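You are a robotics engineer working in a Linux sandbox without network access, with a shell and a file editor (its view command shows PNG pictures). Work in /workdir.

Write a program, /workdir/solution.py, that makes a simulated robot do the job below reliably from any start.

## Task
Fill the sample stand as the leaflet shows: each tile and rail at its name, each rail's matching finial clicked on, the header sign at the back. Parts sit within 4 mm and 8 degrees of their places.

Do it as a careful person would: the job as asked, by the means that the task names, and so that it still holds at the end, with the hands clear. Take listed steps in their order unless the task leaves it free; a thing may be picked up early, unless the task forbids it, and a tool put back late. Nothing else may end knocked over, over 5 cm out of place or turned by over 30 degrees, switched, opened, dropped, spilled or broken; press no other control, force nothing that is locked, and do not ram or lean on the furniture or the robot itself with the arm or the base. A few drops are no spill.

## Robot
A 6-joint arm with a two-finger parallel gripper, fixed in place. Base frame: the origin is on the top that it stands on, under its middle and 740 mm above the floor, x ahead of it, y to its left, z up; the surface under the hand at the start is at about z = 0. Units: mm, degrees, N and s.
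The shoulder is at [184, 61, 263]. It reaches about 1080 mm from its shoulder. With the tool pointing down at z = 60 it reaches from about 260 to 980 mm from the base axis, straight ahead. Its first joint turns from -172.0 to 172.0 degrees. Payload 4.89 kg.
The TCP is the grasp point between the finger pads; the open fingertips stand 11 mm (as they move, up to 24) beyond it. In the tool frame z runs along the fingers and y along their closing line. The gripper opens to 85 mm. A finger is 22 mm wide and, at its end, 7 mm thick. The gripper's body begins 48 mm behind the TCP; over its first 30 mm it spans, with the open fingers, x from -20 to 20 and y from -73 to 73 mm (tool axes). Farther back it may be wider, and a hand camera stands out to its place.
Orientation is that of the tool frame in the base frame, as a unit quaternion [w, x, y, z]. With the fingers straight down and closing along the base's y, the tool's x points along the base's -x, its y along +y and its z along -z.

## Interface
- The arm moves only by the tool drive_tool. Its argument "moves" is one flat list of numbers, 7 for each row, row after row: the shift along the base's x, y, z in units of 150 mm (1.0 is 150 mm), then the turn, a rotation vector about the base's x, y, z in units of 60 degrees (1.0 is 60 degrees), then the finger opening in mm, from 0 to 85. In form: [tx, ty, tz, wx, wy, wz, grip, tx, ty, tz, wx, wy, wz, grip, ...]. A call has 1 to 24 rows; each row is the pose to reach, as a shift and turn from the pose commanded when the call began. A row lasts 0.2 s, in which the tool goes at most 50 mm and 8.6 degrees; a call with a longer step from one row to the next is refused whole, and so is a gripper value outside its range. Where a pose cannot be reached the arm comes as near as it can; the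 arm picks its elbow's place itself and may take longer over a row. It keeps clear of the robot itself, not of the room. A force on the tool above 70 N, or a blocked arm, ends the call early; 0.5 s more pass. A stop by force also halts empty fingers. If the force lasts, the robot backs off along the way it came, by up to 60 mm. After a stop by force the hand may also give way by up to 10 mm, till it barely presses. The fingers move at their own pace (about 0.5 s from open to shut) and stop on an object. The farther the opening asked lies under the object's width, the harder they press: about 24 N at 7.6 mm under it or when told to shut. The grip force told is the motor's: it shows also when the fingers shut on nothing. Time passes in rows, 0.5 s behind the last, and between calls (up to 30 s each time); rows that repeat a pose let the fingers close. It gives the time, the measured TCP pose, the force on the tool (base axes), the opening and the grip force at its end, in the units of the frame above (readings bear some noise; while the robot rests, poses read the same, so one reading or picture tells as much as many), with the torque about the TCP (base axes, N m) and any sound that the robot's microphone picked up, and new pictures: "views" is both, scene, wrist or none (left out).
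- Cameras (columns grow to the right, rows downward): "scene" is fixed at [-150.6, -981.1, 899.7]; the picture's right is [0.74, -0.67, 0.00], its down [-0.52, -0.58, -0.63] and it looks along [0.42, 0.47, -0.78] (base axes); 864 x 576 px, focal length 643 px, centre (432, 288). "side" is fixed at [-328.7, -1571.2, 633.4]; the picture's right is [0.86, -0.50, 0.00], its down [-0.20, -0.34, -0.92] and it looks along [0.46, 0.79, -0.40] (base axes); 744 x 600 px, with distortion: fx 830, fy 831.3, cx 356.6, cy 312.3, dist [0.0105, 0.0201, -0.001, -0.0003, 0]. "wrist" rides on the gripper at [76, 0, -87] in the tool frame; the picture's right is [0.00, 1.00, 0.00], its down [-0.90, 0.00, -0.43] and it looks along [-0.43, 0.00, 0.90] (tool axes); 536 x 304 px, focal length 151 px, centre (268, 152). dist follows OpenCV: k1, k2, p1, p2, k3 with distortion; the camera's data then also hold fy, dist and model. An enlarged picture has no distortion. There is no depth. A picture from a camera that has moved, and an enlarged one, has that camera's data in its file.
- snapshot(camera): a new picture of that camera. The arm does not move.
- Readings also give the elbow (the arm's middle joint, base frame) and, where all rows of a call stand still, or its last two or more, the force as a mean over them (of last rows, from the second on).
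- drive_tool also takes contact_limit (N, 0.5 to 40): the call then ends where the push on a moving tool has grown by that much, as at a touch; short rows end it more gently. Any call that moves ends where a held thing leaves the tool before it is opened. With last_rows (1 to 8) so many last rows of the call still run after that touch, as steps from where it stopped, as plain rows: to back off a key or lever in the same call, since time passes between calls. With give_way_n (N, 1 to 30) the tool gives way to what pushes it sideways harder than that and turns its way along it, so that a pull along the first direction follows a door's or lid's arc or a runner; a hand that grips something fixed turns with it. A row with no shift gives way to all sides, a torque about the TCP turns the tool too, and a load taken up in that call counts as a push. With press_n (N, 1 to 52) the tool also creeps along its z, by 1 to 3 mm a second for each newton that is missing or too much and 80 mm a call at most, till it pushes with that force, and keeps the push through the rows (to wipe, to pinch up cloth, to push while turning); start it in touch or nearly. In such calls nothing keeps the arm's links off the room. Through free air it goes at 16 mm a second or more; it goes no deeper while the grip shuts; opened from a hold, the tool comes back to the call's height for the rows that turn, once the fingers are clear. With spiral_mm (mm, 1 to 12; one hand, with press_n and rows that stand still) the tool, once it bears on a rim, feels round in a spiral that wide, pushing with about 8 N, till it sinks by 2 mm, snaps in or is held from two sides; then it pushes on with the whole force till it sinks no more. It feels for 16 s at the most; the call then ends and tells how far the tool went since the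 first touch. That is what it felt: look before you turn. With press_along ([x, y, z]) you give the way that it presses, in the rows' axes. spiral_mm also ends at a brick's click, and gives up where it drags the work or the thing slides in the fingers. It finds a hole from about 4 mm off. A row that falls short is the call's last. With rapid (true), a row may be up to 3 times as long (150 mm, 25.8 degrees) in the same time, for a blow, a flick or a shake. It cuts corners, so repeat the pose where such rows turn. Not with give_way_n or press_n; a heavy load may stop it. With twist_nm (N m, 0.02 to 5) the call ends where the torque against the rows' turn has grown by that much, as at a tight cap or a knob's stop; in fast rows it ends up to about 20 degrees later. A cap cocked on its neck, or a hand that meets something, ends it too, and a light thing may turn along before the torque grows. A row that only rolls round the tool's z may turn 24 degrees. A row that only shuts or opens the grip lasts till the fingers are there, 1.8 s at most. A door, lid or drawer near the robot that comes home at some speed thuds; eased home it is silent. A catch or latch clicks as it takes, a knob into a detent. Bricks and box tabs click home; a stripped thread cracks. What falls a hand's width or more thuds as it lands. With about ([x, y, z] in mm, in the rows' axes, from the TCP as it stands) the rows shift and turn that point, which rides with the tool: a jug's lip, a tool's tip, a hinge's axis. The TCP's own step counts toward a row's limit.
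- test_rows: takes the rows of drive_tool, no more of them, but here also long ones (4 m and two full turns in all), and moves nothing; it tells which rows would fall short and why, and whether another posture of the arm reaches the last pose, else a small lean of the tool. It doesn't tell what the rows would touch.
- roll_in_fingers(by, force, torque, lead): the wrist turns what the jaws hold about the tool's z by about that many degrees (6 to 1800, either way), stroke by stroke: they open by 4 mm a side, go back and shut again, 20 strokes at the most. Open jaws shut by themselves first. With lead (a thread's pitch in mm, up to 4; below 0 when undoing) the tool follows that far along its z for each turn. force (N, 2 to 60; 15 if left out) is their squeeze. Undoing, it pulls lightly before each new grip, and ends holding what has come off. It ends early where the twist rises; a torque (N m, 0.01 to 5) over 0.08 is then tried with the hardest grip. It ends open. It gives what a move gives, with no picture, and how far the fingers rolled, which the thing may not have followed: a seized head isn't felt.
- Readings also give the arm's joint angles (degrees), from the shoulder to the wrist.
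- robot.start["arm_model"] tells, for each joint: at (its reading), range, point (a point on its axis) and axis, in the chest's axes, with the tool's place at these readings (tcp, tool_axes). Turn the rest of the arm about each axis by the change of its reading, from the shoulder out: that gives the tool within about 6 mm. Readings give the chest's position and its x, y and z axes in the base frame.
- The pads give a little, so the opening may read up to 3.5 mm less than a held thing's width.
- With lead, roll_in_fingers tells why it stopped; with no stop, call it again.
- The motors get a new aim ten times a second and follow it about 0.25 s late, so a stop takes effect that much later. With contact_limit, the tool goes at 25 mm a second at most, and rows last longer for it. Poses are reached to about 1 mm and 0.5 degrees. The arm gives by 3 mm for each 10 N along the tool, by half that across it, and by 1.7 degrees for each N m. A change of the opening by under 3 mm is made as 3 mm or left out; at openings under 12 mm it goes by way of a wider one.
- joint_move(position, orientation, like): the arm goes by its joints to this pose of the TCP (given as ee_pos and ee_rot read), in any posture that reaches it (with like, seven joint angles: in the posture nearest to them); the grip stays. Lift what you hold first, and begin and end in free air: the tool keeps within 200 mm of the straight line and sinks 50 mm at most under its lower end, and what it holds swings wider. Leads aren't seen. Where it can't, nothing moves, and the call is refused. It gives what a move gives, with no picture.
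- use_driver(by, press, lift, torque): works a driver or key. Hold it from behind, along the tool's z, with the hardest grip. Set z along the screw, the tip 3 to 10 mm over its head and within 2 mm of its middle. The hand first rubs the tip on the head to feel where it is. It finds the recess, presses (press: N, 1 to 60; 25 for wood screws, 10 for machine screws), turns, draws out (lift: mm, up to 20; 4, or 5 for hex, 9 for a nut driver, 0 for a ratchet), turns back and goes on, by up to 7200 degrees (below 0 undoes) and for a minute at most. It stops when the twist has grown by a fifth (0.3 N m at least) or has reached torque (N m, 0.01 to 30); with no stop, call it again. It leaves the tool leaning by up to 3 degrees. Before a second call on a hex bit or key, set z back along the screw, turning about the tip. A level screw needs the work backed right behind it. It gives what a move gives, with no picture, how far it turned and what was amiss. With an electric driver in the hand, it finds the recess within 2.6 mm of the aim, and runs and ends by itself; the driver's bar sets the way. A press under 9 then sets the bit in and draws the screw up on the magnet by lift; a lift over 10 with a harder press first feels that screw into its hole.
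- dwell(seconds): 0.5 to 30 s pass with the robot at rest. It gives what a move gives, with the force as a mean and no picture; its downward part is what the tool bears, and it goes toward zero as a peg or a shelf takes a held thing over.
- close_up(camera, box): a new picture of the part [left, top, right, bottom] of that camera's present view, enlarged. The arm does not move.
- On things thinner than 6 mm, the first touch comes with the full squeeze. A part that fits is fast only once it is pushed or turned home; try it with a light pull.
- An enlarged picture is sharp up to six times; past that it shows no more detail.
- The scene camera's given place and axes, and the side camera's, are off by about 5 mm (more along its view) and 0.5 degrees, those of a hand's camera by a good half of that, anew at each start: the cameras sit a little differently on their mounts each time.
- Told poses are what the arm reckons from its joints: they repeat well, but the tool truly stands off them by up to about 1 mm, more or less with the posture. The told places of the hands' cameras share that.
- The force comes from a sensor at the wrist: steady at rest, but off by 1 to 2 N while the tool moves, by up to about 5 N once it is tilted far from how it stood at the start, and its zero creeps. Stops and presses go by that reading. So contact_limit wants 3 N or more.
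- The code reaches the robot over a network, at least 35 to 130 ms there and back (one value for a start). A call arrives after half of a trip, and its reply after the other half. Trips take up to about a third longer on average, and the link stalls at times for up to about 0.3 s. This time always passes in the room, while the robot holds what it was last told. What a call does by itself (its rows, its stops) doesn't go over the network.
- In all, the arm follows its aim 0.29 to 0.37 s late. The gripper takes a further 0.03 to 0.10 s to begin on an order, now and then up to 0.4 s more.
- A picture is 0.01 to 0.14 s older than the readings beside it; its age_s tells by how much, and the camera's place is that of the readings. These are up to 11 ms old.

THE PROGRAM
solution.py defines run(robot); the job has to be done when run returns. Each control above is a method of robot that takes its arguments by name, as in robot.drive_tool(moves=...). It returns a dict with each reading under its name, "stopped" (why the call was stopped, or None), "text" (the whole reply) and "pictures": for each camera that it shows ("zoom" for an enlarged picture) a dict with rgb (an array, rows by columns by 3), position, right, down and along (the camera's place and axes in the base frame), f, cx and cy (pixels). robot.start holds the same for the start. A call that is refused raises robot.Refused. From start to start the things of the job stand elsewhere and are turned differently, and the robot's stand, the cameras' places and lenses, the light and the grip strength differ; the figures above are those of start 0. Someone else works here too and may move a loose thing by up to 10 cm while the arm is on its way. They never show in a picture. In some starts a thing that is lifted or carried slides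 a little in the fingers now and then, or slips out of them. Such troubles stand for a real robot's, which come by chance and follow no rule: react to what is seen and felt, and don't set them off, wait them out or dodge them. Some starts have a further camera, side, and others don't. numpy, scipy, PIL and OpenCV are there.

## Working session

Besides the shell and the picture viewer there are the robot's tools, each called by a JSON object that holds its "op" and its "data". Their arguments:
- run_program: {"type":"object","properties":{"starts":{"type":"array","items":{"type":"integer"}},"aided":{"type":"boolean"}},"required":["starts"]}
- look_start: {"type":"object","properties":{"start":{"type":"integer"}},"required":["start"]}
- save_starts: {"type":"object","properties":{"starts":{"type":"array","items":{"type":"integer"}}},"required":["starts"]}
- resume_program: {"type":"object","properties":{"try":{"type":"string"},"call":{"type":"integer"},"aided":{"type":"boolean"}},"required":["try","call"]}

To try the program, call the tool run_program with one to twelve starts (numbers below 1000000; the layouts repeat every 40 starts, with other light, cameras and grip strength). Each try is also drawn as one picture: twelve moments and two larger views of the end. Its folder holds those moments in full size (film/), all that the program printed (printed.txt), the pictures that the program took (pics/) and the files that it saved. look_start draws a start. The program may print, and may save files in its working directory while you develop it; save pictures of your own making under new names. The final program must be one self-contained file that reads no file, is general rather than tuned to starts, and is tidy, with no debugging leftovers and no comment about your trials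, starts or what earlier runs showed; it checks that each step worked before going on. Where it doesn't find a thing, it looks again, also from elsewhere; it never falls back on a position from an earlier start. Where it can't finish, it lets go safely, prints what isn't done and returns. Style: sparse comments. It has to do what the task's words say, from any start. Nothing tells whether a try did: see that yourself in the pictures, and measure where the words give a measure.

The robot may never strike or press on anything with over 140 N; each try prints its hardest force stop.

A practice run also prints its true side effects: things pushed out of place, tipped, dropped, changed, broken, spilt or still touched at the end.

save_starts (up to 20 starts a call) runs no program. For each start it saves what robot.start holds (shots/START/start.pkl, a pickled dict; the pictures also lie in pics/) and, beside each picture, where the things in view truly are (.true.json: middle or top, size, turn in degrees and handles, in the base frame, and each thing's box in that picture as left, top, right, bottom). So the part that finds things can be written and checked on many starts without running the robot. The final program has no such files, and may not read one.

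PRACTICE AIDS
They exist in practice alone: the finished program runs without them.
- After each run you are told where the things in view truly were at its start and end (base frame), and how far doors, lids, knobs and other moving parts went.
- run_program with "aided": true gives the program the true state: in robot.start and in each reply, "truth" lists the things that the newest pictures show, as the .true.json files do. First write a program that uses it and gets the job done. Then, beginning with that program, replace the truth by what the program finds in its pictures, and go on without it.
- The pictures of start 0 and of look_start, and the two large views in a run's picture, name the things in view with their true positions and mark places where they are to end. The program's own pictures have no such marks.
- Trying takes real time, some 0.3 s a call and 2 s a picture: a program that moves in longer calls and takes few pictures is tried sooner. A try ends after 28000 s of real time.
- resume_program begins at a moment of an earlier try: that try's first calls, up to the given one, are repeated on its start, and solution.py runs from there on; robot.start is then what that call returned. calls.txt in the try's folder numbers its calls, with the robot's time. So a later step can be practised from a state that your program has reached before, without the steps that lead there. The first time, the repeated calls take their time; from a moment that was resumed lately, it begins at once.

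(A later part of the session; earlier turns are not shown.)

```bash
cd /workdir; cat src/b_vision.py
```

```text
# ---------------------------------------------------------------- vision

class View:
    """A picture and the camera that took it. mount holds that camera's calibrated correction."""

    def __init__(self, picture, told, mount, tool, opening):
        self.told, self.mount, self.tool, self.opening = told, mount, tool, opening
        self.f, self.centre = picture['f'], np.array([picture['cx'], picture['cy']]) - .5
        self.rgb = cv2.GaussianBlur(np.asarray(picture['rgb'], np.float32), (0, 0), .7)
        self.size = np.array(self.rgb.shape[1::-1])

    @property
    def pose(self):
        return self.told @ self.mount.pose

    @property
    def eye(self):
        return self.pose[:3, 3]

    def project(self, points):
        local = apply(inv(self.pose), points)
        return self.centre + self.f * local[..., :2] / np.maximum(local[..., 2:], 1e-3)

    def within(self, pixels, margin=3):
        return ((pixels > margin) & (pixels < self.size - 1 - margin)).all(-1)

    def sample(self, pixels, image=None):
        image = self.rgb if image is None else image
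        where = np.clip(pixels, -9, 9999).astype(np.float32).reshape(-1, 2)
        count = len(where)
        where = np.vstack([where, np.zeros((1024 - count % 1024, 2), np.float32)]).reshape(-1, 1024, 2)
        values = cv2.remap(image, where, None, cv2.INTER_LINEAR, borderMode=cv2.BORDER_REPLICATE)
        return values.reshape(-1, 3)[:count].reshape(*pixels.shape[:-1], 3)

    def obstacles(self, things):
        """The hand and the things, each as the way into its frame and its solids."""
        riding = norm(self.eye - self.tool[:3, 3]) < 150
        return [(inv(self.tool), gripper(self.opening)[:-1 if riding else None])] + [
            (inv(thing.pose), thing.shape.solids) for thing in things]

    def sees(self, points, others=()):
        seen = self.within(self.project(points), 4)
        for back, solids in self.obstacles(others):
            seen[seen] = ~shaded(apply(back, points[seen]), apply(back, self.eye), solids)
        return seen


class Trace:
    """A thing's expected edges in one view, with the picture's contrast across each of them."""

    def __init__(self, shape, pose, view, others=()):
        edges = shape.edges(apply(inv(pose), view.eye))
        points, tangents = apply(pose, edges[:, :3]), edges[:, 3:] @ pose[:3, :3].T
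        keep = view.sees(points, others) & (norm(np.cross(tangents, unit(points - view.eye))) > .15)
        self.view, self.points, tangents = view, points[keep], tangents[keep]
        self.pixels = view.project(self.points)
        self.along = unit(view.project(self.points + .1 * tangents) - self.pixels)
        self.across = self.along[:, ::-1] * [1, -1]
        moved = [view.project(self.points + .1 * axis) - self.pixels for axis in np.eye(3)]
        self.rate = np.stack([(m * self.across).sum(1) * 10 for m in moved], 1)
        self.scale = norm(self.rate)

    def jacobian(self, axes):
        """Pixels across the edge for each mm and degree that the points move about the frame axes."""
        lever = np.radians(np.cross(self.points - axes[:3, 3], self.rate))
        return np.hstack([self.rate @ axes[:3, :3], lever @ axes[:3, :3]])

    def contrast(self, reach):
        """Offsets in half pixels up to reach, and the strength of an edge (0 to 1) at each."""
        offsets = np.arange(-2 * reach - 1, 2 * reach + 2) / 2
        lines = self.pixels[:, None] + offsets[:, None] * self.across[:, None]
        colours = sum(self.view.sample(lines + k * self.along[:, None]) for k in (-2, -.7, .7, 2)) / 4
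        slope = norm(colours[:, 2:] - colours[:, :-2]) / (colours.mean((1, 2))[:, None] + 30)
        return offsets[1:-1], slope / (slope + .08)

    def nearest(self, width):
        """Each edge's offset to the likeliest contrast peak within about width pixels, and its strength."""
        offsets, strength = self.contrast(int(2 * np.max(width, initial=1)) + 2)
        left, middle, right = strength[:, :-2], strength[:, 1:-1], strength[:, 2:]
        peaks = middle * (middle >= left) * (middle > right)
        best = np.argmax(peaks * np.exp(-.5 * (offsets[1:-1] / width[:, None]) ** 2), 1)
        rows = np.arange(len(best))
        a, b, c = left[rows, best], middle[rows, best], right[rows, best]
        shift = np.clip((a - c) / np.minimum(a - 2 * b + c, -1e-6) / 4, -.25, .25)
        return offsets[1:-1][best] + shift, peaks[rows, best]

    def hits(self):
        tolerance = np.maximum(.7, .3 * self.scale)
        offset, strength = self.nearest(1.5 * tolerance)
        return (abs(offset) < tolerance) & (strength > .25)


def hits(thing, views, others=()):
    """Which of the thing's expected edges the pictures show."""
    others = [other for other in others if other is not thing]
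    traces = [Trace(thing.shape, thing.pose, view, others) for view in views]
    return np.concatenate([trace.hits() for trace in traces if len(trace.points)] + [np.zeros(0, bool)])


def support(thing, views, others=()):
    shown = hits(thing, views, others)
    return shown.sum() / (len(shown) + 4)


def coverage(block, view, others):
    """Like support, but low where little of the block is in view."""
    shown = hits(block, [view], others)
    return shown.sum() / max(len(shown), .4 * len(block.shape.lines))


def best_jump(traces, jacobians, spread, random):
    """The change of pose, within about twice spread, that lays most edges on contrast."""
    jacobian = np.vstack(jacobians) * spread
    reach = int(min(3 * norm(jacobian).max() + 4, 70))
    strength = np.vstack([trace.contrast(reach)[1] for trace in traces]).astype(np.float32)
    strength -= cv2.blur(strength, (25, 1))
    rows = np.arange(len(strength))[::1 + len(strength) // 400]
    best, typical = np.zeros(len(spread)), np.median(norm(jacobian))
    slides = np.kron(np.eye(len(spread))[spread > 1e-3], np.linspace(-3, 3, 81)[:, None])
    for size in (1, .5, .25, .12, .06):
        soft = cv2.GaussianBlur(strength, (0, 0), max(.5, .4 * size * typical), sigmaY=.01)
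        for steps in (size * random.normal(size=(1200, len(spread))), slides):
            trials = np.vstack([best, best + steps])
            cells = np.clip(np.rint(2 * (trials @ jacobian[rows].T + reach)), 0, 4 * reach).astype(int)
            best = trials[np.argmax(soft[rows, cells].mean(1) - .002 * (trials ** 2).sum(1))]
    return best * spread


def fit(thing, views, spread, others=(), axes=None, mount_spread=None, jumps=1):
    """Move the thing's pose onto the pictures' edges, and return its support.

    spread is the doubt in mm and degrees about axes (default: its own axes at its middle).
    With mount_spread the camera's mount is calibrated along with it.
    """
    others = [other for other in others if other is not thing]
    axes = thing.pose @ frame(thing.shape.middle) if axes is None else axes
    mount = views[0].mount
    first_pose, first_mount = thing.pose, mount.pose
    spread = np.maximum(np.r_[spread, np.zeros(6) if mount_spread is None else mount_spread], 1e-4)
    change, random = np.zeros(12), np.random.default_rng(0)
    for width in [None] * jumps + [3, 2, 1.4, 1, 1]:
        members = [thing] + [other for other in others if other.holder is thing and width is None]
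        traces = [Trace(member.shape, member.pose, view, [other for other in others + [thing] if other is not member])
                  for member in members for view in views]
        traces = [trace for trace in traces if len(trace.points)]
        if sum(len(trace.points) for trace in traces) < 12:
            return 0.
        jacobians = [np.hstack([t.jacobian(axes @ frame(change[:3])), -t.jacobian(t.view.pose)]) for t in traces]
        if width is None:
            change += best_jump(traces, jacobians, spread / (3 if change.any() else 1), random)
        else:
            normal, pull = np.diag(spread ** -2), -change / spread ** 2
            for trace, jacobian in zip(traces, jacobians):
                noise = np.hypot(.35, .12 * trace.scale)
                offset, strength = trace.nearest(2 * width * noise)
                weight = strength / (2 * noise) ** 2 / (1 + (offset / (width * noise)) ** 2) ** 1.5
                normal += jacobian.T @ (weight[:, None] * jacobian)
                pull += jacobian.T @ (weight * offset)
            change += np.linalg.solve(normal, pull)
        thing.pose = axes @ frame(change[:3], change[3:6]) @ inv(axes) @ first_pose
        if mount_spread is not None:
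            mount.pose = first_mount @ frame(change[6:9], change[9:])
    return support(thing, views, others)


def tones(rgb):
    """Brightness and two hues, on a log scale so that a colour cast only shifts them."""
    r, g, b = np.moveaxis(np.log(np.asarray(rgb, np.float32) + 8), -1, 0)
    return np.stack([(r + g + b) / 5, 2 * (r - g), 1.5 * (g - b)], -1)


def likeness(shape, places, view, blur):
    """How well the view's colours correlate with the shape's patches at each place (x, y, yaw)."""
    scale = view.f / norm(view.eye - [*places[:, :2].mean(0), 0])
    image = cv2.GaussianBlur(tones(view.rgb), (0, 0), max(.5, blur * scale))
    wanted = tones(shape.patches[:, 3:])
    wanted -= wanted.mean(0)
    scores = np.zeros(len(places))
    for yaw in np.unique(places[:, 2]):
        rows = np.flatnonzero(places[:, 2] == yaw)
        points = apply(flat(0, 0, yaw), shape.patches[:, :3]) + places[rows, None] * [1, 1, 0]
        pixels = view.project(points)
        seen = view.within(pixels)[..., None]
        found = view.sample(pixels, image)
        found = (found - (found * seen).sum(1, keepdims=True) / (seen.sum(1, keepdims=True) + 1e-6)) * seen
        energy = (found ** 2).sum((1, 2)) + .02 * len(wanted)
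        scores[rows] = (found * wanted).sum((1, 2)) / np.sqrt(energy * (wanted ** 2).sum())
    return scores


def peaks(places, scores, count, apart):
    """The best places that differ by more than apart in some coordinate."""
    found, scores = [], scores.copy()
    while len(found) < count and scores.max(initial=-9) > -9:
        best = np.argmax(scores)
        found.append((places[best], scores[best]))
        offset = places - places[best]
        offset[:, 2] = wrap(offset[:, 2])
        scores[(abs(offset) <= apart).all(1)] = -9
    return found


def spot(shape, views, centre, radius, count, others=()):
    """The likeliest poses of a block within radius of centre, where none of the others stands."""
    def score(places, blur):
        return sum(np.maximum(likeness(shape, places, view, blur), 0) ** 2 for view in views)

    steps = np.arange(-radius, radius + 1, 16)
    spots = grid(centre[0] + steps, centre[1] + steps, [5])
    spots = spots[norm(spots[:, :2] - centre[:2]) <= radius]
    for other in others:
        spots = spots[gap(apply(inv(other.pose), spots), other.shape.solids) > (15 if shape is LEAFLET else 65)]
    places = np.vstack([spots * [1, 1, 0] + [0, 0, yaw] for yaw in range(0, 360, 10)])
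    found = []
    for place, _ in peaks(places, score(places, 6), count + 2, (50, 50, 30)):
        near = place + grid(np.arange(-20, 21, 4), np.arange(-20, 21, 4), np.arange(-10, 11, 2))
        scores = score(near, 3)
        found.append((scores.max(), flat(*near[np.argmax(scores)])))
    return [pose for _, pose in sorted(found, key=first, reverse=True)[:count]]


def roundness(view, centres, radius):
    """How much the view looks like a metal ball at each centre: an outline, calm around it, a glint within."""
    sight = unit(centres - view.eye)
    a = unit(np.cross(sight, view.pose[:3, 1]))
    middle = view.project(centres)
    u, v = (view.project(centres + radius * axis) - middle for axis in (a, np.cross(sight, a)))
    t = np.linspace(0, 2 * np.pi, 20, endpoint=False)[:, None]
    spokes = np.cos(t) * u[:, None] + np.sin(t) * v[:, None]
    inner, outer, far = (view.sample(middle[:, None] + k * spokes) for k in (.8, 1.15, 1.5))

    def contrast(p, q, half=.12):
        step = norm(p - q) / ((p + q).mean(-1) / 2 + 30)
        return step / (step + half)

    size = int(np.median(norm(u))) | 1
    around = cv2.dilate(cv2.erode(view.rgb, np.ones((size, 1))), np.ones((size, 1)))
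    around = np.maximum(around, cv2.dilate(cv2.erode(view.rgb, np.ones((1, size))), np.ones((1, size))))
    glint = cv2.dilate(contrast(view.rgb, around, .8), np.ones((size, size)))
    return (contrast(inner, outer) - contrast(outer, far)).mean(1) + .4 * view.sample(middle, cv2.merge([glint] * 3))[:, 0]


def ball_guesses(views, centre, half, things):
    """Poses round the centre at which the views show something like a finial; the likeliest first."""
    steps = np.arange(-half, half, 2.5)
    holders = [thing for thing in things if thing.shape in HOLDERS]
    points = relief(centre[:2] + grid(steps, steps), holders, 13) + 3 * UP
    points = points[gaps(points, things) > 8]
    seen = [view.sees(points, things) for view in views]
    scores = sum(roundness(view, points, 13.5) * mask for view, mask in zip(views, seen)) / (sum(seen) + .3)
    found = []
    for point, score in peaks(points, scores, 12, 16):
        ball = Thing('ball', BALL, frame(point - BALL.middle))
        found.append((score + fit(ball, views, [1.5, 1.5, 3, 0, 0, 0], things), ball.pose))
    return sorted(found, key=first, reverse=True)


def contours(rgb, valid):
    """The strength (0 to 1) of the edges in each of eight directions."""
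    image, (y, x), slopes = np.log(np.float32(rgb) + 20), np.mgrid[-4:5, -4:5], []
    for t in np.arange(8) * np.pi / 8:
        across, along = x * np.cos(t) + y * np.sin(t), y * np.cos(t) - x * np.sin(t)
        kernel = across * np.exp(-across ** 2 / 1.3 - along ** 2 / 9)
        slopes.append(norm(cv2.filter2D(image, -1, kernel / (kernel * across).sum())))
    slopes = np.dstack(slopes)
    slopes = np.maximum(slopes - np.roll(slopes, 4, 2) - .008, 0)
    return slopes / (slopes + .03) * cv2.erode(np.uint8(valid), np.ones((5, 5)))[..., None]


class Changes:
    """Half-size maps of what is new in a view, as against the known things and the earlier views of the same spots.

    odds tells where the tone is more like the wanted one than like what was there, edges where there are new edges.
    """

    def __init__(self, view, tone, things, earlier):
        self.view, size = view, view.size[::-1] // 2
        pixels = 2 * grid(*map(range, size))[:, ::-1]
        rays = unit(np.c_[(pixels - view.centre) / view.f, np.ones(len(pixels))]) @ view.pose[:3, :3].T
        depths = [entry(apply(back, view.eye), rays @ back[:3, :3].T, solids) for back, solids in view.obstacles(things)]
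        depths = np.array(depths + [view.eye[2] / np.maximum(-rays[:, 2], .1)])
        plain = np.array([False] + [thing.shape in HOLDERS for thing in things] + [True])[depths.argmin(0)].reshape(size)
        self.depth = depths.min(0).reshape(size)
        points = view.eye + rays.reshape(*size, 3) * (self.depth[..., None] - 1)
        rgb, levels = cv2.pyrDown(view.rgb)[:size[0], :size[1]], np.rint(points[..., 2] / 4)
        found, novelty = tones(rgb), np.zeros(size)
        for level in np.unique(levels[plain]):
            same = plain & (levels == level)
            novelty[same] = off_colour(found[same], np.median(found[same], 0))
        known = contours(3 * points[..., 2:].repeat(3, 2), plain) / 2
        for thing in things:
            if thing.shape in BERTHS:
                slot = gap(apply(inv(thing.pose), points.reshape(-1, 3)), BERTHS[thing.shape]).reshape(size) < 3
                known[slot], novelty[slot] = 1, 0
        for old, old_things in earlier:
            seen, before = plain.copy(), old.sample(old.project(points))
            seen[plain] = old.sees(points[plain], old_things)
            novelty[seen] = np.minimum(novelty, off_colour(found, tones(before)))[seen]
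            known = np.maximum(known, contours(before, seen))
        self.odds = plain * np.clip(np.log((novelty ** 2 + .05 ** 2) / (off_colour(found, tone) ** 2 / 3 + .12 ** 2)), -1, 1)
        self.scale = view.f / 2 / np.median(self.depth)
        known = cv2.dilate(np.float32(known), np.ones((2 * int(1.2 * self.scale + 1) + 1,) * 2))
        edges = contours(rgb, plain)
        self.edges = np.float32(np.maximum(edges - 1.2 * known, .3 * edges))

    def soften(self, blur):
        """Spread the maps over about so many mm."""
        width = blur * self.scale
        edges = cv2.dilate(self.edges, cv2.getStructuringElement(cv2.MORPH_ELLIPSE, (2 * int(width + 1) + 1,) * 2))
        self.soft = cv2.GaussianBlur(np.float32(np.dstack([edges - .2, self.odds])), (0, 0), width / 2)

    def read(self, points, layers):
        """The soft maps' values at points in the camera's frame, or 0 where they are hidden; the last holds the odds."""
        pixels = (self.view.centre + 1 + self.view.f * points[..., :2] / np.maximum(points[..., 2:], 1)) / 2
        column, row = np.moveaxis(np.clip(pixels, 0, self.view.size // 2 - 1).astype(int), -1, 0)
        shown = self.view.within(2 * pixels) & (norm(points) < self.depth[row, column] + 3)
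        return self.soft[row, column, layers] * shown


@functools.cache
def outlines(shape):
    """For sights at every tenth degree of bearing and height: edge samples round the shape's middle, and its area."""
    edges, areas = [], []
    for turn in Rotation.from_euler('ZY', grid(range(0, 360, 10), range(0, 181, 10)) + .1, degrees=True).as_matrix():
        found = shape.edges(shape.middle + 250 * turn[:, 2]) - [*shape.middle, 0, 0, 0]
        spacing = np.minimum(norm(found[:, :3] - np.roll(found[:, :3], 1, 0)), 3.5)
        lengths = np.cumsum(spacing * norm(np.cross(found[:, 3:], turn[:, 2])))
        edges.append(found[np.searchsorted(lengths, np.linspace(.01, .99, 40) * lengths[-1])])
        areas.append(cv2.contourArea(cv2.convexHull(np.float32(shape.hull @ turn[:, :2]))))
    return np.float32(edges), np.array(areas) / max(areas)


class Search:
    """Random trials for the pose of a part that lies anyhow."""

    def __init__(self, part, views, things, earlier):
        self.shape, self.views, self.things = part.shape, views, [thing for thing in things if thing is not part]
        self.maps = [Changes(view, part.tone, self.things, [] if part.shape is FINIAL else earlier) for view in views]
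        self.size = min(part.shape.height / 70, 1)

    def score(self, places, turns, blur):
        """How well each trial's outline lies on new edges, and its face on the part's tone."""
        total, (edges, areas) = 0, outlines(self.shape)
        for changes in self.maps:
            changes.soften(blur * self.size)
            back = inv(changes.view.pose)
            middles, axes = np.float32(apply(back, places))[:, None], np.float32(back[:3, :3] @ turns).transpose(0, 2, 1)
            x, y, z = (axes * -unit(middles)).sum(2).T
            bearing, height = np.rint(np.degrees([np.arctan2(y, x), np.arccos(z.clip(-1, 1))]) / 10).astype(int)
            sight = bearing % 36 * 19 + height
            points, along = middles + edges[sight, :, :3] @ axes, edges[sight, :, 3:] @ axes
            step = along[..., :2] - points[..., :2] * along[..., 2:] / points[..., 2:]
            layers = np.rint(np.arctan2(step[..., 1], step[..., 0]) * 8 / np.pi + 4).astype(int) % 8
            total += changes.read(points, layers).mean(1) * (1 + areas[sight])
            if self.shape is not FINIAL:
                face = middles + np.float32(self.shape.core[::2] - self.shape.middle) @ axes
                total += .4 * areas[sight] * changes.read(face, -1).mean(1)
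        return total / len(self.maps)

    def merit(self, pose):
        return self.score(apply(pose, [self.shape.middle]), pose[None, :3, :3], 1)[0]

    def first_trials(self, low, high, sockets, random, count):
        """Places and turns: mostly where the views show something new, and also askew in the sockets."""
        points = random.uniform(low, high, (20 * count, 3))
        odds = -points[:, 2] / 80
        for changes in self.maps:
            changes.soften(8 * self.size)
            changes.soft[..., 0] = changes.soft[..., :8].max(2) + changes.soft[..., -1] * (self.shape is not FINIAL)
            odds += 4 / len(self.maps) * changes.read(apply(inv(changes.view.pose), points), 0)
        odds = np.exp(odds - 20 * (gaps(points, self.things) < .4 * self.shape.thickness))
        places = random.choice(points, count, p=odds / odds.sum())
        angles = random.uniform([0, -60, 0], [360, 150, 360], (count, 3)).clip(0, [360, 90, 360])
        angles[::2, 2] = 0
        turns = Rotation.from_euler('ZXY', angles, degrees=True).as_matrix()
        for index, (pose, tilt) in enumerate(itertools.product(sockets, np.linspace(-45, 45, 91))):
            place = self.shape.middle + random.uniform([-15, 0, 0], [15, 0, 20])
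            askew = pose @ (frame(place, (0, tilt, 0)) if isinstance(self.shape, Plate) else frame(self.shape.middle))
            places[index], turns[index] = askew[:3, 3], askew[:3, :3]
        return places, turns

    def guesses(self, low, high, count, sockets=()):
        """The likeliest poses with their middles about within these bounds, each with its merit."""
        random = np.random.default_rng(0)
        places, turns = self.first_trials(low, high, sockets, random, count)
        scores, cell = self.score(places, turns, 7), (high - low)[0] / 5
        for keep, spread in ((600, 12), (300, 9), (200, 7), (120, 5), (60, 4), (40, 3), (24, 2), (15, 1)):
            crowds = collections.defaultdict(itertools.count)
            order = sorted(np.argsort(-scores), key=lambda index: next(crowds[tuple(places[index, :2] // cell)]) >= keep // 5)
            best = np.repeat(order[:keep], count // keep)
            noise = random.normal(size=(count, 6)) * spread * (random.random((count, 6)) < .5)
            places = places[best] + noise[:, :3] * self.size
            turns = Rotation.from_rotvec(noise[:, 3:] * 2 / self.size, degrees=True).as_matrix() @ turns[best]
            scores = self.score(places, turns, .6 * spread)
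            best = scores.reshape(keep, -1).argmax(1) + np.arange(keep) * (count // keep)
            places, turns, scores = places[best], turns[best], scores[best]
        found = []
        for place, turn in zip(places, turns):
            trial = Thing('trial', self.shape, frame(place, turn_of(turn)) @ frame(-self.shape.middle))
            shown = fit(trial, self.views, 3 * [2 * self.size] + 3 * [3 / self.size], self.things, jumps=2)
            found.append((shown / 2 + self.merit(trial.pose), trial.pose))
        return sorted(found, key=first, reverse=True)

    def attitudes(self, middle):
        """Poses of a finial with its ball at the middle and its collar wherever there is room; the likeliest first."""
        found = []
        for bearing, tilt in [(0, 0), *grid(range(0, 360, 15), [25, 45, 65, 83, 100, 117, 133, 160])]:
            pose = frame(middle, (0, 0, bearing)) @ frame(turn=(0, tilt, 0)) @ frame(-FINIAL.middle)
            if gaps(apply(pose, FINIAL.hull[:8]), self.things).min() > -3:
                found.append(pose)
        return sorted(found, key=self.merit, reverse=True)


def off_colour(found, wanted):
    return norm((found - wanted) * [.5, 1, 1])


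def colour(thing, views, others):
    """The tones that the views show inside the thing's outline."""
    points = apply(thing.pose, thing.shape.core)
    others = [other for other in others if other is not thing]
    found = np.vstack([tones(view.sample(view.project(points))) for view in views])
    seen = np.concatenate([view.sees(points, others) for view in views])
    return np.median(found[seen] if seen.sum() > 4 else found, 0)
```

```bash
cd /workdir; cat src/c_arm.py
```

```text
# ---------------------------------------------------------------- arm

def camera_pose(picture):
    pose = frame(picture['position'])
    axes = np.array([picture['right'], picture['down'], picture['along']]).T
    pose[:3, :3] = Rotation.from_matrix(axes).as_matrix()
    return pose


def lean_of(tool):
    return swing(-UP, tool[:3, 2])


def wrist_of(tool):
    """The middles of the wrist's three joints, from the tool inward."""
    last = tool[:3, 3] - 242 * tool[:3, 2]
    x, y, _ = last - SHOULDER
    turn = np.arctan2(y, x) - np.arcsin(134 / max(np.hypot(x, y), 134))
    side = np.array([-np.sin(turn), np.cos(turn), 0])
    middle = last - 100 * unit(np.cross(tool[:3, 2], side))
    return np.array([last, middle, middle - 134 * side])


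def roll_of(tool):
    """What the last joint reads at this pose."""
    last, middle, _ = wrist_of(tool)
    x, y, _ = (last - middle) @ tool[:3, :3]
    return np.degrees(np.arctan2(y, -x))


def leeway(tool):
    """How far the wrist stays within the arm's reach, and the forearm off the robot's post."""
    wrist = wrist_of(tool)[2] - SHOULDER
    return min(norm(wrist[:2]) - 120, 814 - norm(wrist), 4 * (np.degrees(np.arctan2(wrist[1], wrist[0])) + 113))


def strain(tool):
    """A cost for poses that lean, wind the wrist far or lie at the borders of the reach; infinite beyond them."""
    lean, roll, spare = norm(lean_of(tool)), abs(roll_of(tool)), min(leeway(tool), leeway(backed(tool, 40)) + 5)
    return np.inf if lean > 62 or roll > 165 or spare < 5 else lean + roll / 15 + .6 * max(0, 45 - spare)


def route(start, goal, bow=0):
    """Poses from start to goal that lead round the robot and keep within the wrist's range; bow mm aside midway."""
    ends = np.array([[*pose[:3, 3], *lean_of(pose), roll_of(pose)] for pose in (start, goal)])
    nearest = min(330, *norm(ends[:, :2] - SHOULDER[:2]))
    path, steps = [], np.linspace(*ends, 9)
    steps[:, :3] += bow * np.sin(np.linspace(0, np.pi, 9))[:, None] * unit(np.cross(UP, ends[1, :3] - ends[0, :3]))
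    for x, y, z, *lean, roll in steps:
        out = [x, y] - SHOULDER[:2]
        pose = frame((*SHOULDER[:2] + unit(out) * max(norm(out), nearest), z), lean) @ hand((0, 0, 0), 0)
        path.append(pose @ flat(0, 0, roll - roll_of(pose)))
    return path


class Arm:
    """The robot's controls. pose is the measured tool pose and aim the commanded one, which rows count from."""

    def __init__(self, robot):
        self.robot, self.load, self.snaps, self.beyond = robot, None, 0, []
        self.read(robot.start)
        self.aim, self.moves, self.grip = self.pose.copy(), 1, min(self.opening, 85.)
        self.cameras = {name: robot.start['pictures'][name] for name in ('wrist', 'scene')}
        self.mounts = {name: Thing(name, None, np.eye(4)) for name in self.cameras}
        self.lens = inv(self.pose) @ camera_pose(self.cameras['wrist'])

    def read(self, reply):
        self.pose = frame(reply['ee_pos'], Rotation.from_quat(np.roll(reply['ee_rot'], -1)).as_rotvec(degrees=True))
        self.clock, self.opening, self.stopped = reply['clock'], reply['opening'], reply.get('stopped')
        self.force = np.array(reply.get('mean force', reply['force']), float)
        self.snaps += any(word in str(reply.get('heard')) for word in ('snap', 'click'))

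    def rows(self, poses):
        rows, last = [], np.zeros(3)
        for pose in poses:
            turn = turn_of(pose @ inv(self.aim))
            last = min(turn, turn - 360 * unit(turn), key=lambda option: norm(option - last))
            rows += [*(pose - self.aim)[:3, 3] / 150, *last / 60, self.grip]
        return [float(value) for value in rows]

    def shortfalls(self, path):
        """Which of the path's poses the arm would fall short of."""
        try:
            text = str(self.robot.test_rows(moves=self.rows(path))['text'])
        except self.robot.Refused:
            return list(range(len(path)))
        rows = re.search(r'would fall short: row ([\d, ]+)', text)
        return [int(row) - 1 for row in re.findall(r'\d+', rows[1])] if rows else []

    def reaches(self, *poses):
        """Whether the arm can take up these poses. Wrist places that it could not reach are not asked again."""
        wrist = wrist_of(poses[-1])[0]
        if any(norm(wrist - place) < 15 for place in self.beyond):
            return False
        path = route(*(at_least(pose, 200) for pose in (self.aim, poses[0])))
        if max(self.shortfalls(path + list(poses)), default=0) < len(path):
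            return True
        self.beyond.append(wrist)
        return False

    def drive(self, poses, **options):
        self.read(self.robot.drive_tool(moves=self.rows(poses), **options))
        self.aim, self.beyond = poses[-1], []
        if self.stopped or 'press_n' in options:
            self.aim, self.moves = self.pose.copy(), 0
        if self.load and (self.opening < 1.5 or 'left the tool' in str(self.stopped)):
            self.let_go(None)
            raise Trouble('it slipped out of the fingers')
        return not self.stopped

    def move(self, path, step=35., touch=None):
        """Follow the path, with touch only as far as a push of so many N. False if the arm stopped on the way."""
        poses = subdivide([self.aim] + path, step if touch is None else min(step, 4.5), 6.5 if touch is None else 2)
        poses += poses[-1:]
        options = {} if touch is None else {'contact_limit': touch}
        if not all(self.drive(piece, **options) for piece in np.array_split(np.array(poses), -(-len(poses) // 24))):
            return False
        if norm(self.force) < 4:
            self.moves = min(self.moves + 1, 6)
            self.aim = blend(self.aim, self.pose, 1 / self.moves)
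        return True

    def feel(self, down):
        """From a touch on a rim, feel round for the opening and sink into it."""
        self.drive([self.aim] * 2, press_n=8, spiral_mm=3, press_along=[float(value) for value in down])

    def set_grip(self, opening):
        self.grip = float(np.clip(opening, 0, 85))
        self.drive([self.aim] * 2)

    def let_go(self, holder):
        self.load.attach(holder)
        self.load.last_seen, self.load = self.load.middle, None

    def view(self, picture, camera):
        told = camera_pose(picture)
        if camera == 'wrist':
            told[:3, 3] = self.pose[:3, 3] + told[:3, :3] @ self.lens[:3, :3].T @ self.lens[:3, 3]
            self.pose[:3, :3] = told[:3, :3] @ self.lens[:3, :3].T
        return View(picture, told, self.mounts[camera], self.pose.copy(), self.opening)

    def look(self, points, camera='wrist', margin=8):
        """A new picture, enlarged as far as it still shows the points and margin mm around them."""
        whole = self.cameras[camera]
        told = self.pose @ self.lens if camera == 'wrist' else camera_pose(whole)
        local = apply(inv(told @ self.mounts[camera].pose), np.reshape(points, (-1, 3)))
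        depth = np.maximum(local[:, 2:], 20)
        size, centre = np.array(whole['rgb'].shape[1::-1]), np.array([whole['cx'], whole['cy']])
        low = np.clip((centre + whole['f'] * (local[:, :2] - margin) / depth).min(0), 0, size)
        high = np.clip((centre + whole['f'] * (local[:, :2] + margin) / depth).max(0), 0, size)
        half = size / 2 * np.clip(((high - low) / size).max(), 1 / 6, .99)
        middle = np.clip((low + high) / 2, half, size - half)
        reply = self.robot.close_up(camera=camera, box=[float(v) for v in (*middle - half, *middle + half)])
        return self.view(reply['pictures']['zoom'], camera)
```

```bash
cd /workdir; cat src/d_bench.py
```

```text
# ---------------------------------------------------------------- finding things

def cheapest(options, refine):
    """Goes through (cost, value) options, the cheapest first. refine(value) gives (more cost, new value) or None."""
    queue = [(cost, index, False, value) for index, (cost, value) in enumerate(options) if cost < np.inf]
    heapq.heapify(queue)
    while queue:
        cost, index, refined, value = heapq.heappop(queue)
        if refined:
            yield cost, value
        elif better := refine(value):
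            heapq.heappush(queue, (cost + better[0], index, True, better[1]))


def square(centre, half):
    return centre + grid([-half, half], [-half, half], [0])


def ring(centre, radius, heading, count):
    turns = sorted(wrap(np.arange(count) * 360 / count), key=abs)
    return [apply(flat(*centre[:2], heading + turn), (radius, 0, 0)) for turn in turns]


def stock(name, shape, board, berths):
    parts = [Thing(name, shape, frame(berth), board) for berth in berths]
    for part, berth in zip(parts, berths):
        part.berth = board, berth
    return parts


def told_apart(parts, palette, white):
    """The parts, named after their colours and in the palette's order. One that was not seen gets the colour left."""
    wanted = tones(list(palette.values())) + white
    costs = np.array([np.zeros(len(parts)) if part.tone is None else norm(wanted - part.tone) ** 2 for part in parts])
    parts = [parts[index] for index in linear_sum_assignment(costs.T)[1]]
    for part, name, tone in zip(parts, palette, wanted):
        part.name, part.tone = f'{name} {part.name}', tone if part.tone is None else part.tone
    return parts


class Bench:
    """What stands where, how to find it, and how to get about between it."""

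    def __init__(self, robot):
        self.arm = Arm(robot)
        self.things, self.parts = [Thing('robot', ROBOT, np.eye(4))], []
        self.stand = Thing('stand', STAND)
        self.tile_board, self.rail_board = Thing('tile board', TILE_BOARD), Thing('rail board', RAIL_BOARD)
        self.floor = 250  # how high the things may be that have not been found
        self.white, self.scene_doubt, self.earlier = np.zeros(3), 10, []

    @property
    def ahead(self):
        """The heading of someone who faces the stand."""
        return yaw_of(self.stand.pose) + 90

    def swept(self, poses, opening, loaded):
        points, load = hand_skin(round(opening)), self.arm.load
        if load and loaded:
            points = np.vstack([points, apply(load.local, load.shape.hull)])
        return np.vstack([apply(pose, points) for pose in poses])

    def room(self, poses, opening, without=None):
        """The clearance of the wrist, the hand and its load at these poses."""
        others = [thing for thing in self.things if thing not in (without, self.arm.load)]
        wrists = np.vstack([wrist_of(pose) for pose in poses])
        return min(gaps(self.swept(poses, opening, without is None), others).min(),
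                   gaps(wrists, [thing for thing in others if thing.shape is not ROBOT], 90).min() - 62)

    def way_up(self, pose, height, opening):
        """A clear path from the pose up to the height, if need be after a step back or aside; None if there is none."""
        out, least = unit((pose[:3, 3] - SHOULDER) * [1, 1, 0]), min(self.room([pose], opening), 8) - 2
        for step in (0 * UP, -50 * pose[:3, 2], 50 * out, 35 * (UP - out), 80 * (UP - out)):
            path = [pose, frame(step) @ pose, at_least(frame(step) @ pose, height)]
            if (min(map(leeway, path[1:])) > min(leeway(pose) - 1, 0) and self.room(path[2:], opening) > 18
                    and self.room(subdivide(path, 20, 12), opening) > least):
                return path
        return None

    def way_to(self, goal, opening, then=()):
        """The lowest clear path to the goal that the arm can follow, and go on from; None if there is none."""
        arm, narrow = self.arm, min(opening, self.arm.opening)
        if self.room([goal], opening) < 1 or not arm.reaches(goal, *then):
            return None
        for height in (0, *range(110, 270, 18), 300, 350) if arm.load else (0, 110, 140, 170, 200, 240, 290, 350):
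            if (up := self.way_up(arm.aim, height, narrow)) and (down := self.way_up(goal, height, narrow)):
                for bow in (0, 60, -60) if arm.load else (0,):
                    across = route(up[-1], down[-1], bow)
                    poses, path = across[:1] + subdivide(across, 25, 12), up[1:2] + across + down[1::-1]
                    poses += [raised(pose, -8) for pose in poses if arm.load]  # a load may slide in the fingers
                    if (self.swept(poses, narrow, True)[:, 2].min() > self.floor and self.room(poses, narrow) > 18
                            and not arm.shortfalls(path)):
                        return path
        return None

    def follow(self, path, opening=None):
        """Move along the path. Empty fingers narrow to the opening at its start, or widen at its end."""
        arm = self.arm
        opening = arm.grip if opening is None or arm.load else opening
        arm.grip = min(arm.grip, opening)
        if not arm.move(path, step=28 if arm.load else 42):
            raise Trouble(f'the arm stopped on its way: {arm.stopped}')
        if opening > arm.grip:
            arm.set_grip(opening)

    def overlook(self, point, distance, heading, slope=15, unlike=()):
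        """Bring the hand camera to look down on the point, about along the heading and slope degrees off plumb.

        It keeps away from where the views in unlike were taken.
        """
        options = []
        for turn, lean, tilt, further in itertools.product(
                range(-180, 180, 20), range(-45, 46, 15), (0, 15, 30), (0, 60, 130)):
            pose = hand((0, 0, 0), heading + turn, lean)
            sight = (pose @ frame(turn=(0, -tilt, 0)))[:3, 2]
            pose[:3, 3] = point - (distance + further) * sight - (pose @ self.arm.lens)[:3, 3]
            cost = abs(turn) / 2 + further / 3 + 1.2 * abs(tilt - 15) + 1.5 * abs(lean + tilt - slope)
            cost += sum(5 * max(0, 35 - angle(sight, point - view.eye)) for view in unlike)
            if pose[2, 3] > self.floor + 20:
                options.append((strain(pose) + cost, pose))

        def hidden(pose):
            eye = (pose @ self.arm.lens)[:3, 3]
            points = square(point + 45 * unit(eye - point), 11)
            masks = [shaded(apply(inv(thing.pose), points), apply(inv(thing.pose), eye), thing.shape.solids)
                     for thing in self.things if thing is not self.arm.load]
            return 200 * np.any(masks, 0).mean(), pose

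        opening = self.arm.opening if self.arm.load else 85
        for _, goal in itertools.islice(cheapest(options, hidden), 80):
            if path := self.way_to(goal, opening):
                return self.follow(path, opening)
        raise Trouble('no clear way leads there')

    def confirm(self, block, views, centre, radius):
        """Whether the views show the block near the centre; if so it joins the things, with the parts in it."""
        load = [part for part in self.parts if part.holder is block]
        others = [thing for thing in self.things if thing not in load + [block]]
        taken = [thing for thing in others if isinstance(thing.shape, Block) and thing.shape is not LEAFLET]

        def trials(pose, view, hiding):
            for turn in (0, 180) if block.shape in (TILE_BOARD, RAIL_BOARD) else (0,):
                block.pose = pose @ flat(0, 0, turn)
                fit(block, [view], [8, 8, 1, .3, .3, 3], hiding, jumps=2)
                fit(block, [view], [2, 2, 1, .3, .3, 1], hiding)
                shown = coverage(block, view, hiding)
                yield shown + sum(support(part, [view], hiding) for part in load) / 10, shown, view.mount.name, block.pose

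        guesses = itertools.product(spot(block.shape, views, centre, radius, 4, taken), views)
        ranked = [max(trials(pose, view, taken + load), key=first) for pose, view in guesses]
        for _, _, camera, block.pose in sorted(ranked, key=first, reverse=True)[:4]:
            view = self.arm.look(block.corners, camera, 35)
            _, shown, _, pose = max(trials(block.pose, view, others + load), key=first)
            if shown > .62:
                block.pose = flat(*pose[:2, 3], yaw_of(pose))
                self.things = others + [block] + load
                return True
        return False

    def locate(self, blocks, places, radius):
        """Search for the blocks from above each place in turn. Gives those that were not found."""
        for centre, heading in places:
            with contextlib.suppress(Trouble):
                self.overlook(centre, 430, heading)
            views = [self.arm.look(square(centre, radius + 150), camera) for camera in self.arm.cameras]
            blocks = [block for block in blocks if not self.confirm(block, views, centre, radius)]
            if not blocks:
                break
        return blocks

    def relocate(self, block):
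        pose = block.pose
        if self.locate([block], [(pose[:3, 3], self.ahead + turn) for turn in (0, 180, 90, 270)], 180):
            block.pose = pose
            raise Trouble(f'the {block.name} is not to be found')

    def review(self, block, turn=0, slope=15):
        """A close picture of the stand or a board, to which its pose is fitted. If it has moved, it is searched for."""
        for again in (0, 180, 45):
            self.overlook(apply(block.pose, (0, 0, 40)), 280, yaw_of(block.pose) + 90 + turn + again, slope)
            view = self.arm.look(np.vstack([block.corners, block.corners + 60 * UP]))
            if fit(block, [view], [4, 4, .6, .15, .15, 1.5], self.things, jumps=2) > .6:
                return view
            self.relocate(block)
        raise Trouble(f'the {block.name} is not to be seen well')

    def find_stand(self):
        views = [self.arm.view(picture, name) for name, picture in self.arm.cameras.items()]
        guesses = [(pose[:3, 3], yaw_of(pose) + 90) for pose in spot(STAND, views, SHOULDER, 1000, 3, self.things)]
        sweep = [(apply(flat(*SHOULDER[:2], turn), (550, 0, 0)), turn) for turn in (0, -40, 40, -80, 80)]
        if self.locate([self.stand], guesses, 120) and self.locate([self.stand], sweep, 350):
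            raise Trouble('the stand is not to be found')
        self.things.append(Thing('wall', WALL, flat(*self.stand.middle[:2], 90 * round(yaw_of(self.stand.pose) / 90))))
        self.scene_view(self.stand, self.stand.corners)

    def scene_view(self, block, points):
        """The scene camera's view of the points, calibrated on the block, in a list; empty if that is not clear."""
        sure, pose = self.scene_doubt < 2, block.pose
        view = self.arm.look(points if sure else np.vstack([points, block.corners]), 'scene', 30 if sure else 60)
        spread = self.scene_doubt * np.array([1, 1, 1, .06, .06, .06])
        clear = fit(block, [view], spread, self.things, jumps=1 if sure else 3) > (.6 if sure else .8)
        if clear:
            view.mount.pose, self.scene_doubt = inv(view.told) @ pose @ inv(block.pose) @ view.pose, 1
        block.pose = pose
        return [view] * int(clear)

    def calibrate(self):
        """Look at the stand from all sides, and fit both cameras' mounts to it."""
        stand, views = self.stand, []
        for turn, distance in ((0, 300), (90, 240), (-90, 240), (180, 300)):
            self.overlook(apply(stand.pose, (0, 0, 45)), distance, self.ahead + turn)
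            views.append(self.arm.look(stand.corners))
            if fit(stand, views[-1:], [4, 4, 3, .5, .5, 1], self.things, jumps=2) < .55:
                return False
        stand.pose = flat(*stand.pose[:2, 3], yaw_of(stand.pose))
        views[0].mount.pose = np.eye(4)
        fit(stand, views, [3, 3, .7, .12, .12, 1], self.things, mount_spread=[3, 3, 3, .35, .35, .35], jumps=2)
        if min(support(stand, [view], self.things) for view in views) < .72:
            return False
        self.remember(views)
        self.scene_doubt = 4
        self.scene_view(stand, stand.corners)
        paper = apply(stand.pose, STAND.patches[(STAND.patches[:, 3:] == PAPER).all(1), :3])
        seen = np.vstack([tones(view.sample(view.project(paper)))[view.sees(paper)] for view in views])
        self.white = np.median(seen[seen[:, 0] >= np.median(seen[:, 0])], 0) - tones(PAPER)
        return True

    def take_stock(self, board):
        """Measure the places and the colours of the parts in the board's berths."""
        parts = [part for part in self.parts if part.holder is board]
        for turn in (0, 30, 180, -45):
            views = [self.review(board, turn, 30)]
            self.remember(views)
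            for part in parts:
                part.local = frame(part.berth[1])
                if fit(part, views, [.7, .7, .3, .7, .7, .3], self.things) > .45 and part.tone is None:
                    part.tone = colour(part, views, self.things)
            if all(part.tone is not None for part in parts):
                return
            self.relocate(board)
        if sum(part.tone is None for part in parts) > 1:
            raise Trouble(f'the {board.name} does not hold its parts')

    def remember(self, views):
        things = [Thing(thing.name, thing.shape, thing.pose) for thing in self.things]
        self.earlier += [(view, things) for view in views]

    def survey(self):
        """Find the stand, the boards and the leaflet, and list the parts in the order of the leaflet's steps."""
        boards = [self.tile_board, self.rail_board]
        sign, tiles, rails = (stock(*kind) for kind in (
            ('sign', SIGN, self.tile_board, [SIGN_BERTH]), ('tile', TILE, self.tile_board, TILE_BERTHS),
            ('rail', RAIL, self.rail_board, RAIL_BERTHS)))
        self.parts = sign + tiles + rails
        self.find_stand()
        centre = self.stand.pose[:3, 3]
        places = [(centre, self.ahead + turn) for turn in (0, 180)]
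        places += [(place, self.ahead + 180) for place in ring(centre, 250, self.ahead - 90, 4)]
        for block in self.locate(boards + [Thing('leaflet', LEAFLET)], places, 520):
            if block in boards:
                raise Trouble(f'the {block.name} is not to be found')
        self.floor = 105
        for _ in range(4):
            if self.calibrate():
                break
            self.relocate(self.stand)
        else:
            raise Trouble('the cameras do not agree on the stand')
        for board in boards:
            self.take_stock(board)
        sign, tiles, rails = (told_apart(parts, palette, self.white) for parts, palette in (
            (sign, {'header': SLATE}), (tiles, ENAMELS), (rails, METALS)))
        self.parts = sign + tiles + rails
        for part, seat in zip(self.parts, [SIGN_SEAT] + TILE_SEATS + RAIL_SEATS):
            part.seat = self.stand, seat
        for rail, (metal, rgb) in zip(rails, METALS.items()):
            finial = Thing(f'{metal} finial', FINIAL)
            finial.tone, finial.seat = tones(rgb) + self.white, (rail, FINIAL_SEAT)
            self.parts.append(finial)
        self.floor = 45

    def identify(self, trial, views):
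        """Which loose part of the trial's shape, if any, comes nearest to the colour that the views show there."""
        tone = colour(trial, views, [thing for thing in self.things if norm(thing.middle - trial.middle) > 15])
        loose = [part for part in self.parts if part.shape is trial.shape and part.holder is None]
        return min(loose, key=lambda part: off_colour(tone, part.tone), default=None)

    def go_round(self, points, distance):
        """Pictures of the points from three sides."""
        views = []
        for turn in (0, 120, -120):
            self.overlook(points.mean(0), distance, self.ahead + turn, 30, views)
            views.append(self.arm.look(points))
        return views

    def close_views(self, part):
        size = max(part.shape.width, part.shape.height)
        return self.go_round(part.middle + grid(*[[-.3 * size - 12, .3 * size + 12]] * 3), 145 + .7 * size)

    def afloat(self, shape, pose, others):
        return gaps(apply(pose, shape.hull), others).min()

    def scan(self, part, centre, half):
        """Look round the centre, and give poses at which the part may lie, the likeliest first.

        Loose finials that are seen on the way join the things.
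        """
        shape, holders = part.shape, [thing for thing in self.things if thing.shape in HOLDERS]
        top = relief(centre[None], holders, 13)[0] + shape.height * UP
        views = self.go_round(np.vstack([square(centre, .7 * half + shape.width / 3), square(top, 30)]), 200 + half)
        loose = [other for other in self.things if other.shape is FINIAL and other.holder is None]
        found, placed = [], []
        for merit, pose in ball_guesses(views, centre, half, [thing for thing in self.things if thing not in loose]):
            likely = self.identify(Thing('trial', FINIAL, pose), views)
            if likely is part and merit > .7:
                found.append(pose)
            elif merit > 1 and likely and likely not in placed:
                self.place(likely, pose)
                placed.append(likely)
        if shape is not FINIAL:
            sockets = [holder.pose @ frame(place) for other in self.parts if other.shape is shape
                       for holder, place in (other.seat, other.berth)]
            search = Search(part, views, self.things, self.earlier)
            found = [pose for merit, pose in search.guesses(centre - [half, half, 0], centre + [half, half, 150], 24000, sockets)
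                     if merit > .35 and self.afloat(shape, pose, self.things) < 12]
        return found

    def examine(self, part):
        """Look closely at a loose part from three sides, fit its pose, and tell how clearly it is there."""
        shape, middle, others = part.shape, part.middle, [thing for thing in self.things if thing is not part]
        views = self.close_views(part)
        search = Search(part, views, others, self.earlier)

        def choose(poses, spread, least):
            ranked = []
            for part.pose in poses:
                fit(part, views, spread, others, jumps=2)
                shown, afloat = hits(part, views, others), self.afloat(shape, part.pose, others)
                unlikely = min(max(afloat - 1.5, least - afloat, 0), 6)
                ranked.append((shown.sum() - .8 * (~shown).sum() - 8 * unlikely, part.pose))
            part.pose = max(ranked, key=first)[1]

        poses = [part.pose] + [pose for _, pose in search.guesses(middle - 20, middle + 20, 9600)[:5]]
        if shape is not FINIAL:
            poses += [pose @ frame(shape.middle, (0, 180, 0)) @ frame(-shape.middle) for pose in poses]
        choose(poses, [1.5, 1.5, 1.5, 2, 2, 2], -np.inf)
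        if shape is FINIAL:
            choose([part.pose] + search.attitudes(part.middle)[:8], [.7, .7, .7, 4, 4, 0], -1.5)
        shown = support(part, views, others)
        plausible = shown > .48 and self.afloat(shape, part.pose, others) < 8 and self.identify(part, views) is part
        return plausible * (shown + search.merit(part.pose))

    def place(self, part, pose, holder=None):
        part.holder, part.local = holder, pose
        self.things = [thing for thing in self.things if thing is not part] + [part]
        self.floor = 45 if all(other in self.things or other.shape is FINIAL for other in self.parts) else 160

    def lose(self, part):
        if part in self.things:
            part.attach(None)
            self.things.remove(part)
        self.floor = 160

    def sightings(self, part, centre):
        """Examine each pose at which the part may lie, from the centre outward; no pose comes after each wide look."""
        if part in self.things:
            with contextlib.suppress(Trouble):
                yield self.examine(part), part.pose
        places = [(centre, 240 if part.local is None else 110), (centre, 240)]
        places += [(place, 240) for place in ring(centre, 330, self.ahead + 180, 6) + [centre]
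                   if 150 < norm((place - SHOULDER)[:2]) < 1000]
        tried = []
        for place, half in places:
            with contextlib.suppress(Trouble):
                self.lose(part)
                most = len(tried) + 3
                for pose in self.scan(part, place, half):
                    middle = apply(pose, part.shape.middle)
                    if len(tried) < most and all(norm(middle - other) > 20 for other in tried):
                        tried.append(middle)
                        self.place(part, pose)
                        yield self.examine(part), part.pose
            if half > 200:
                yield 0, None

    def find(self, part):
        """Search for a loose part; a faint sighting counts only where a wide look shows no better one."""
        centre = (self.rail_board if part.local is None else part).middle if part.last_seen is None else part.last_seen
        clear, faint = (1.4, 1.1) if part.shape is FINIAL else (1.2, .85)
        best = (faint, None)
        for merit, pose in self.sightings(part, centre * [1, 1, 0]):
            if merit > clear:
                part.last_seen = part.middle
                return True
            if pose is None and best[1] is not None:
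                self.place(part, best[1])
                return True
            if pose is not None and all(norm(part.middle - place) > 20 for place in part.missed):
                best = max(best, (merit, pose), key=first)
        self.lose(part)
        part.local = frame(centre)
        return False
```

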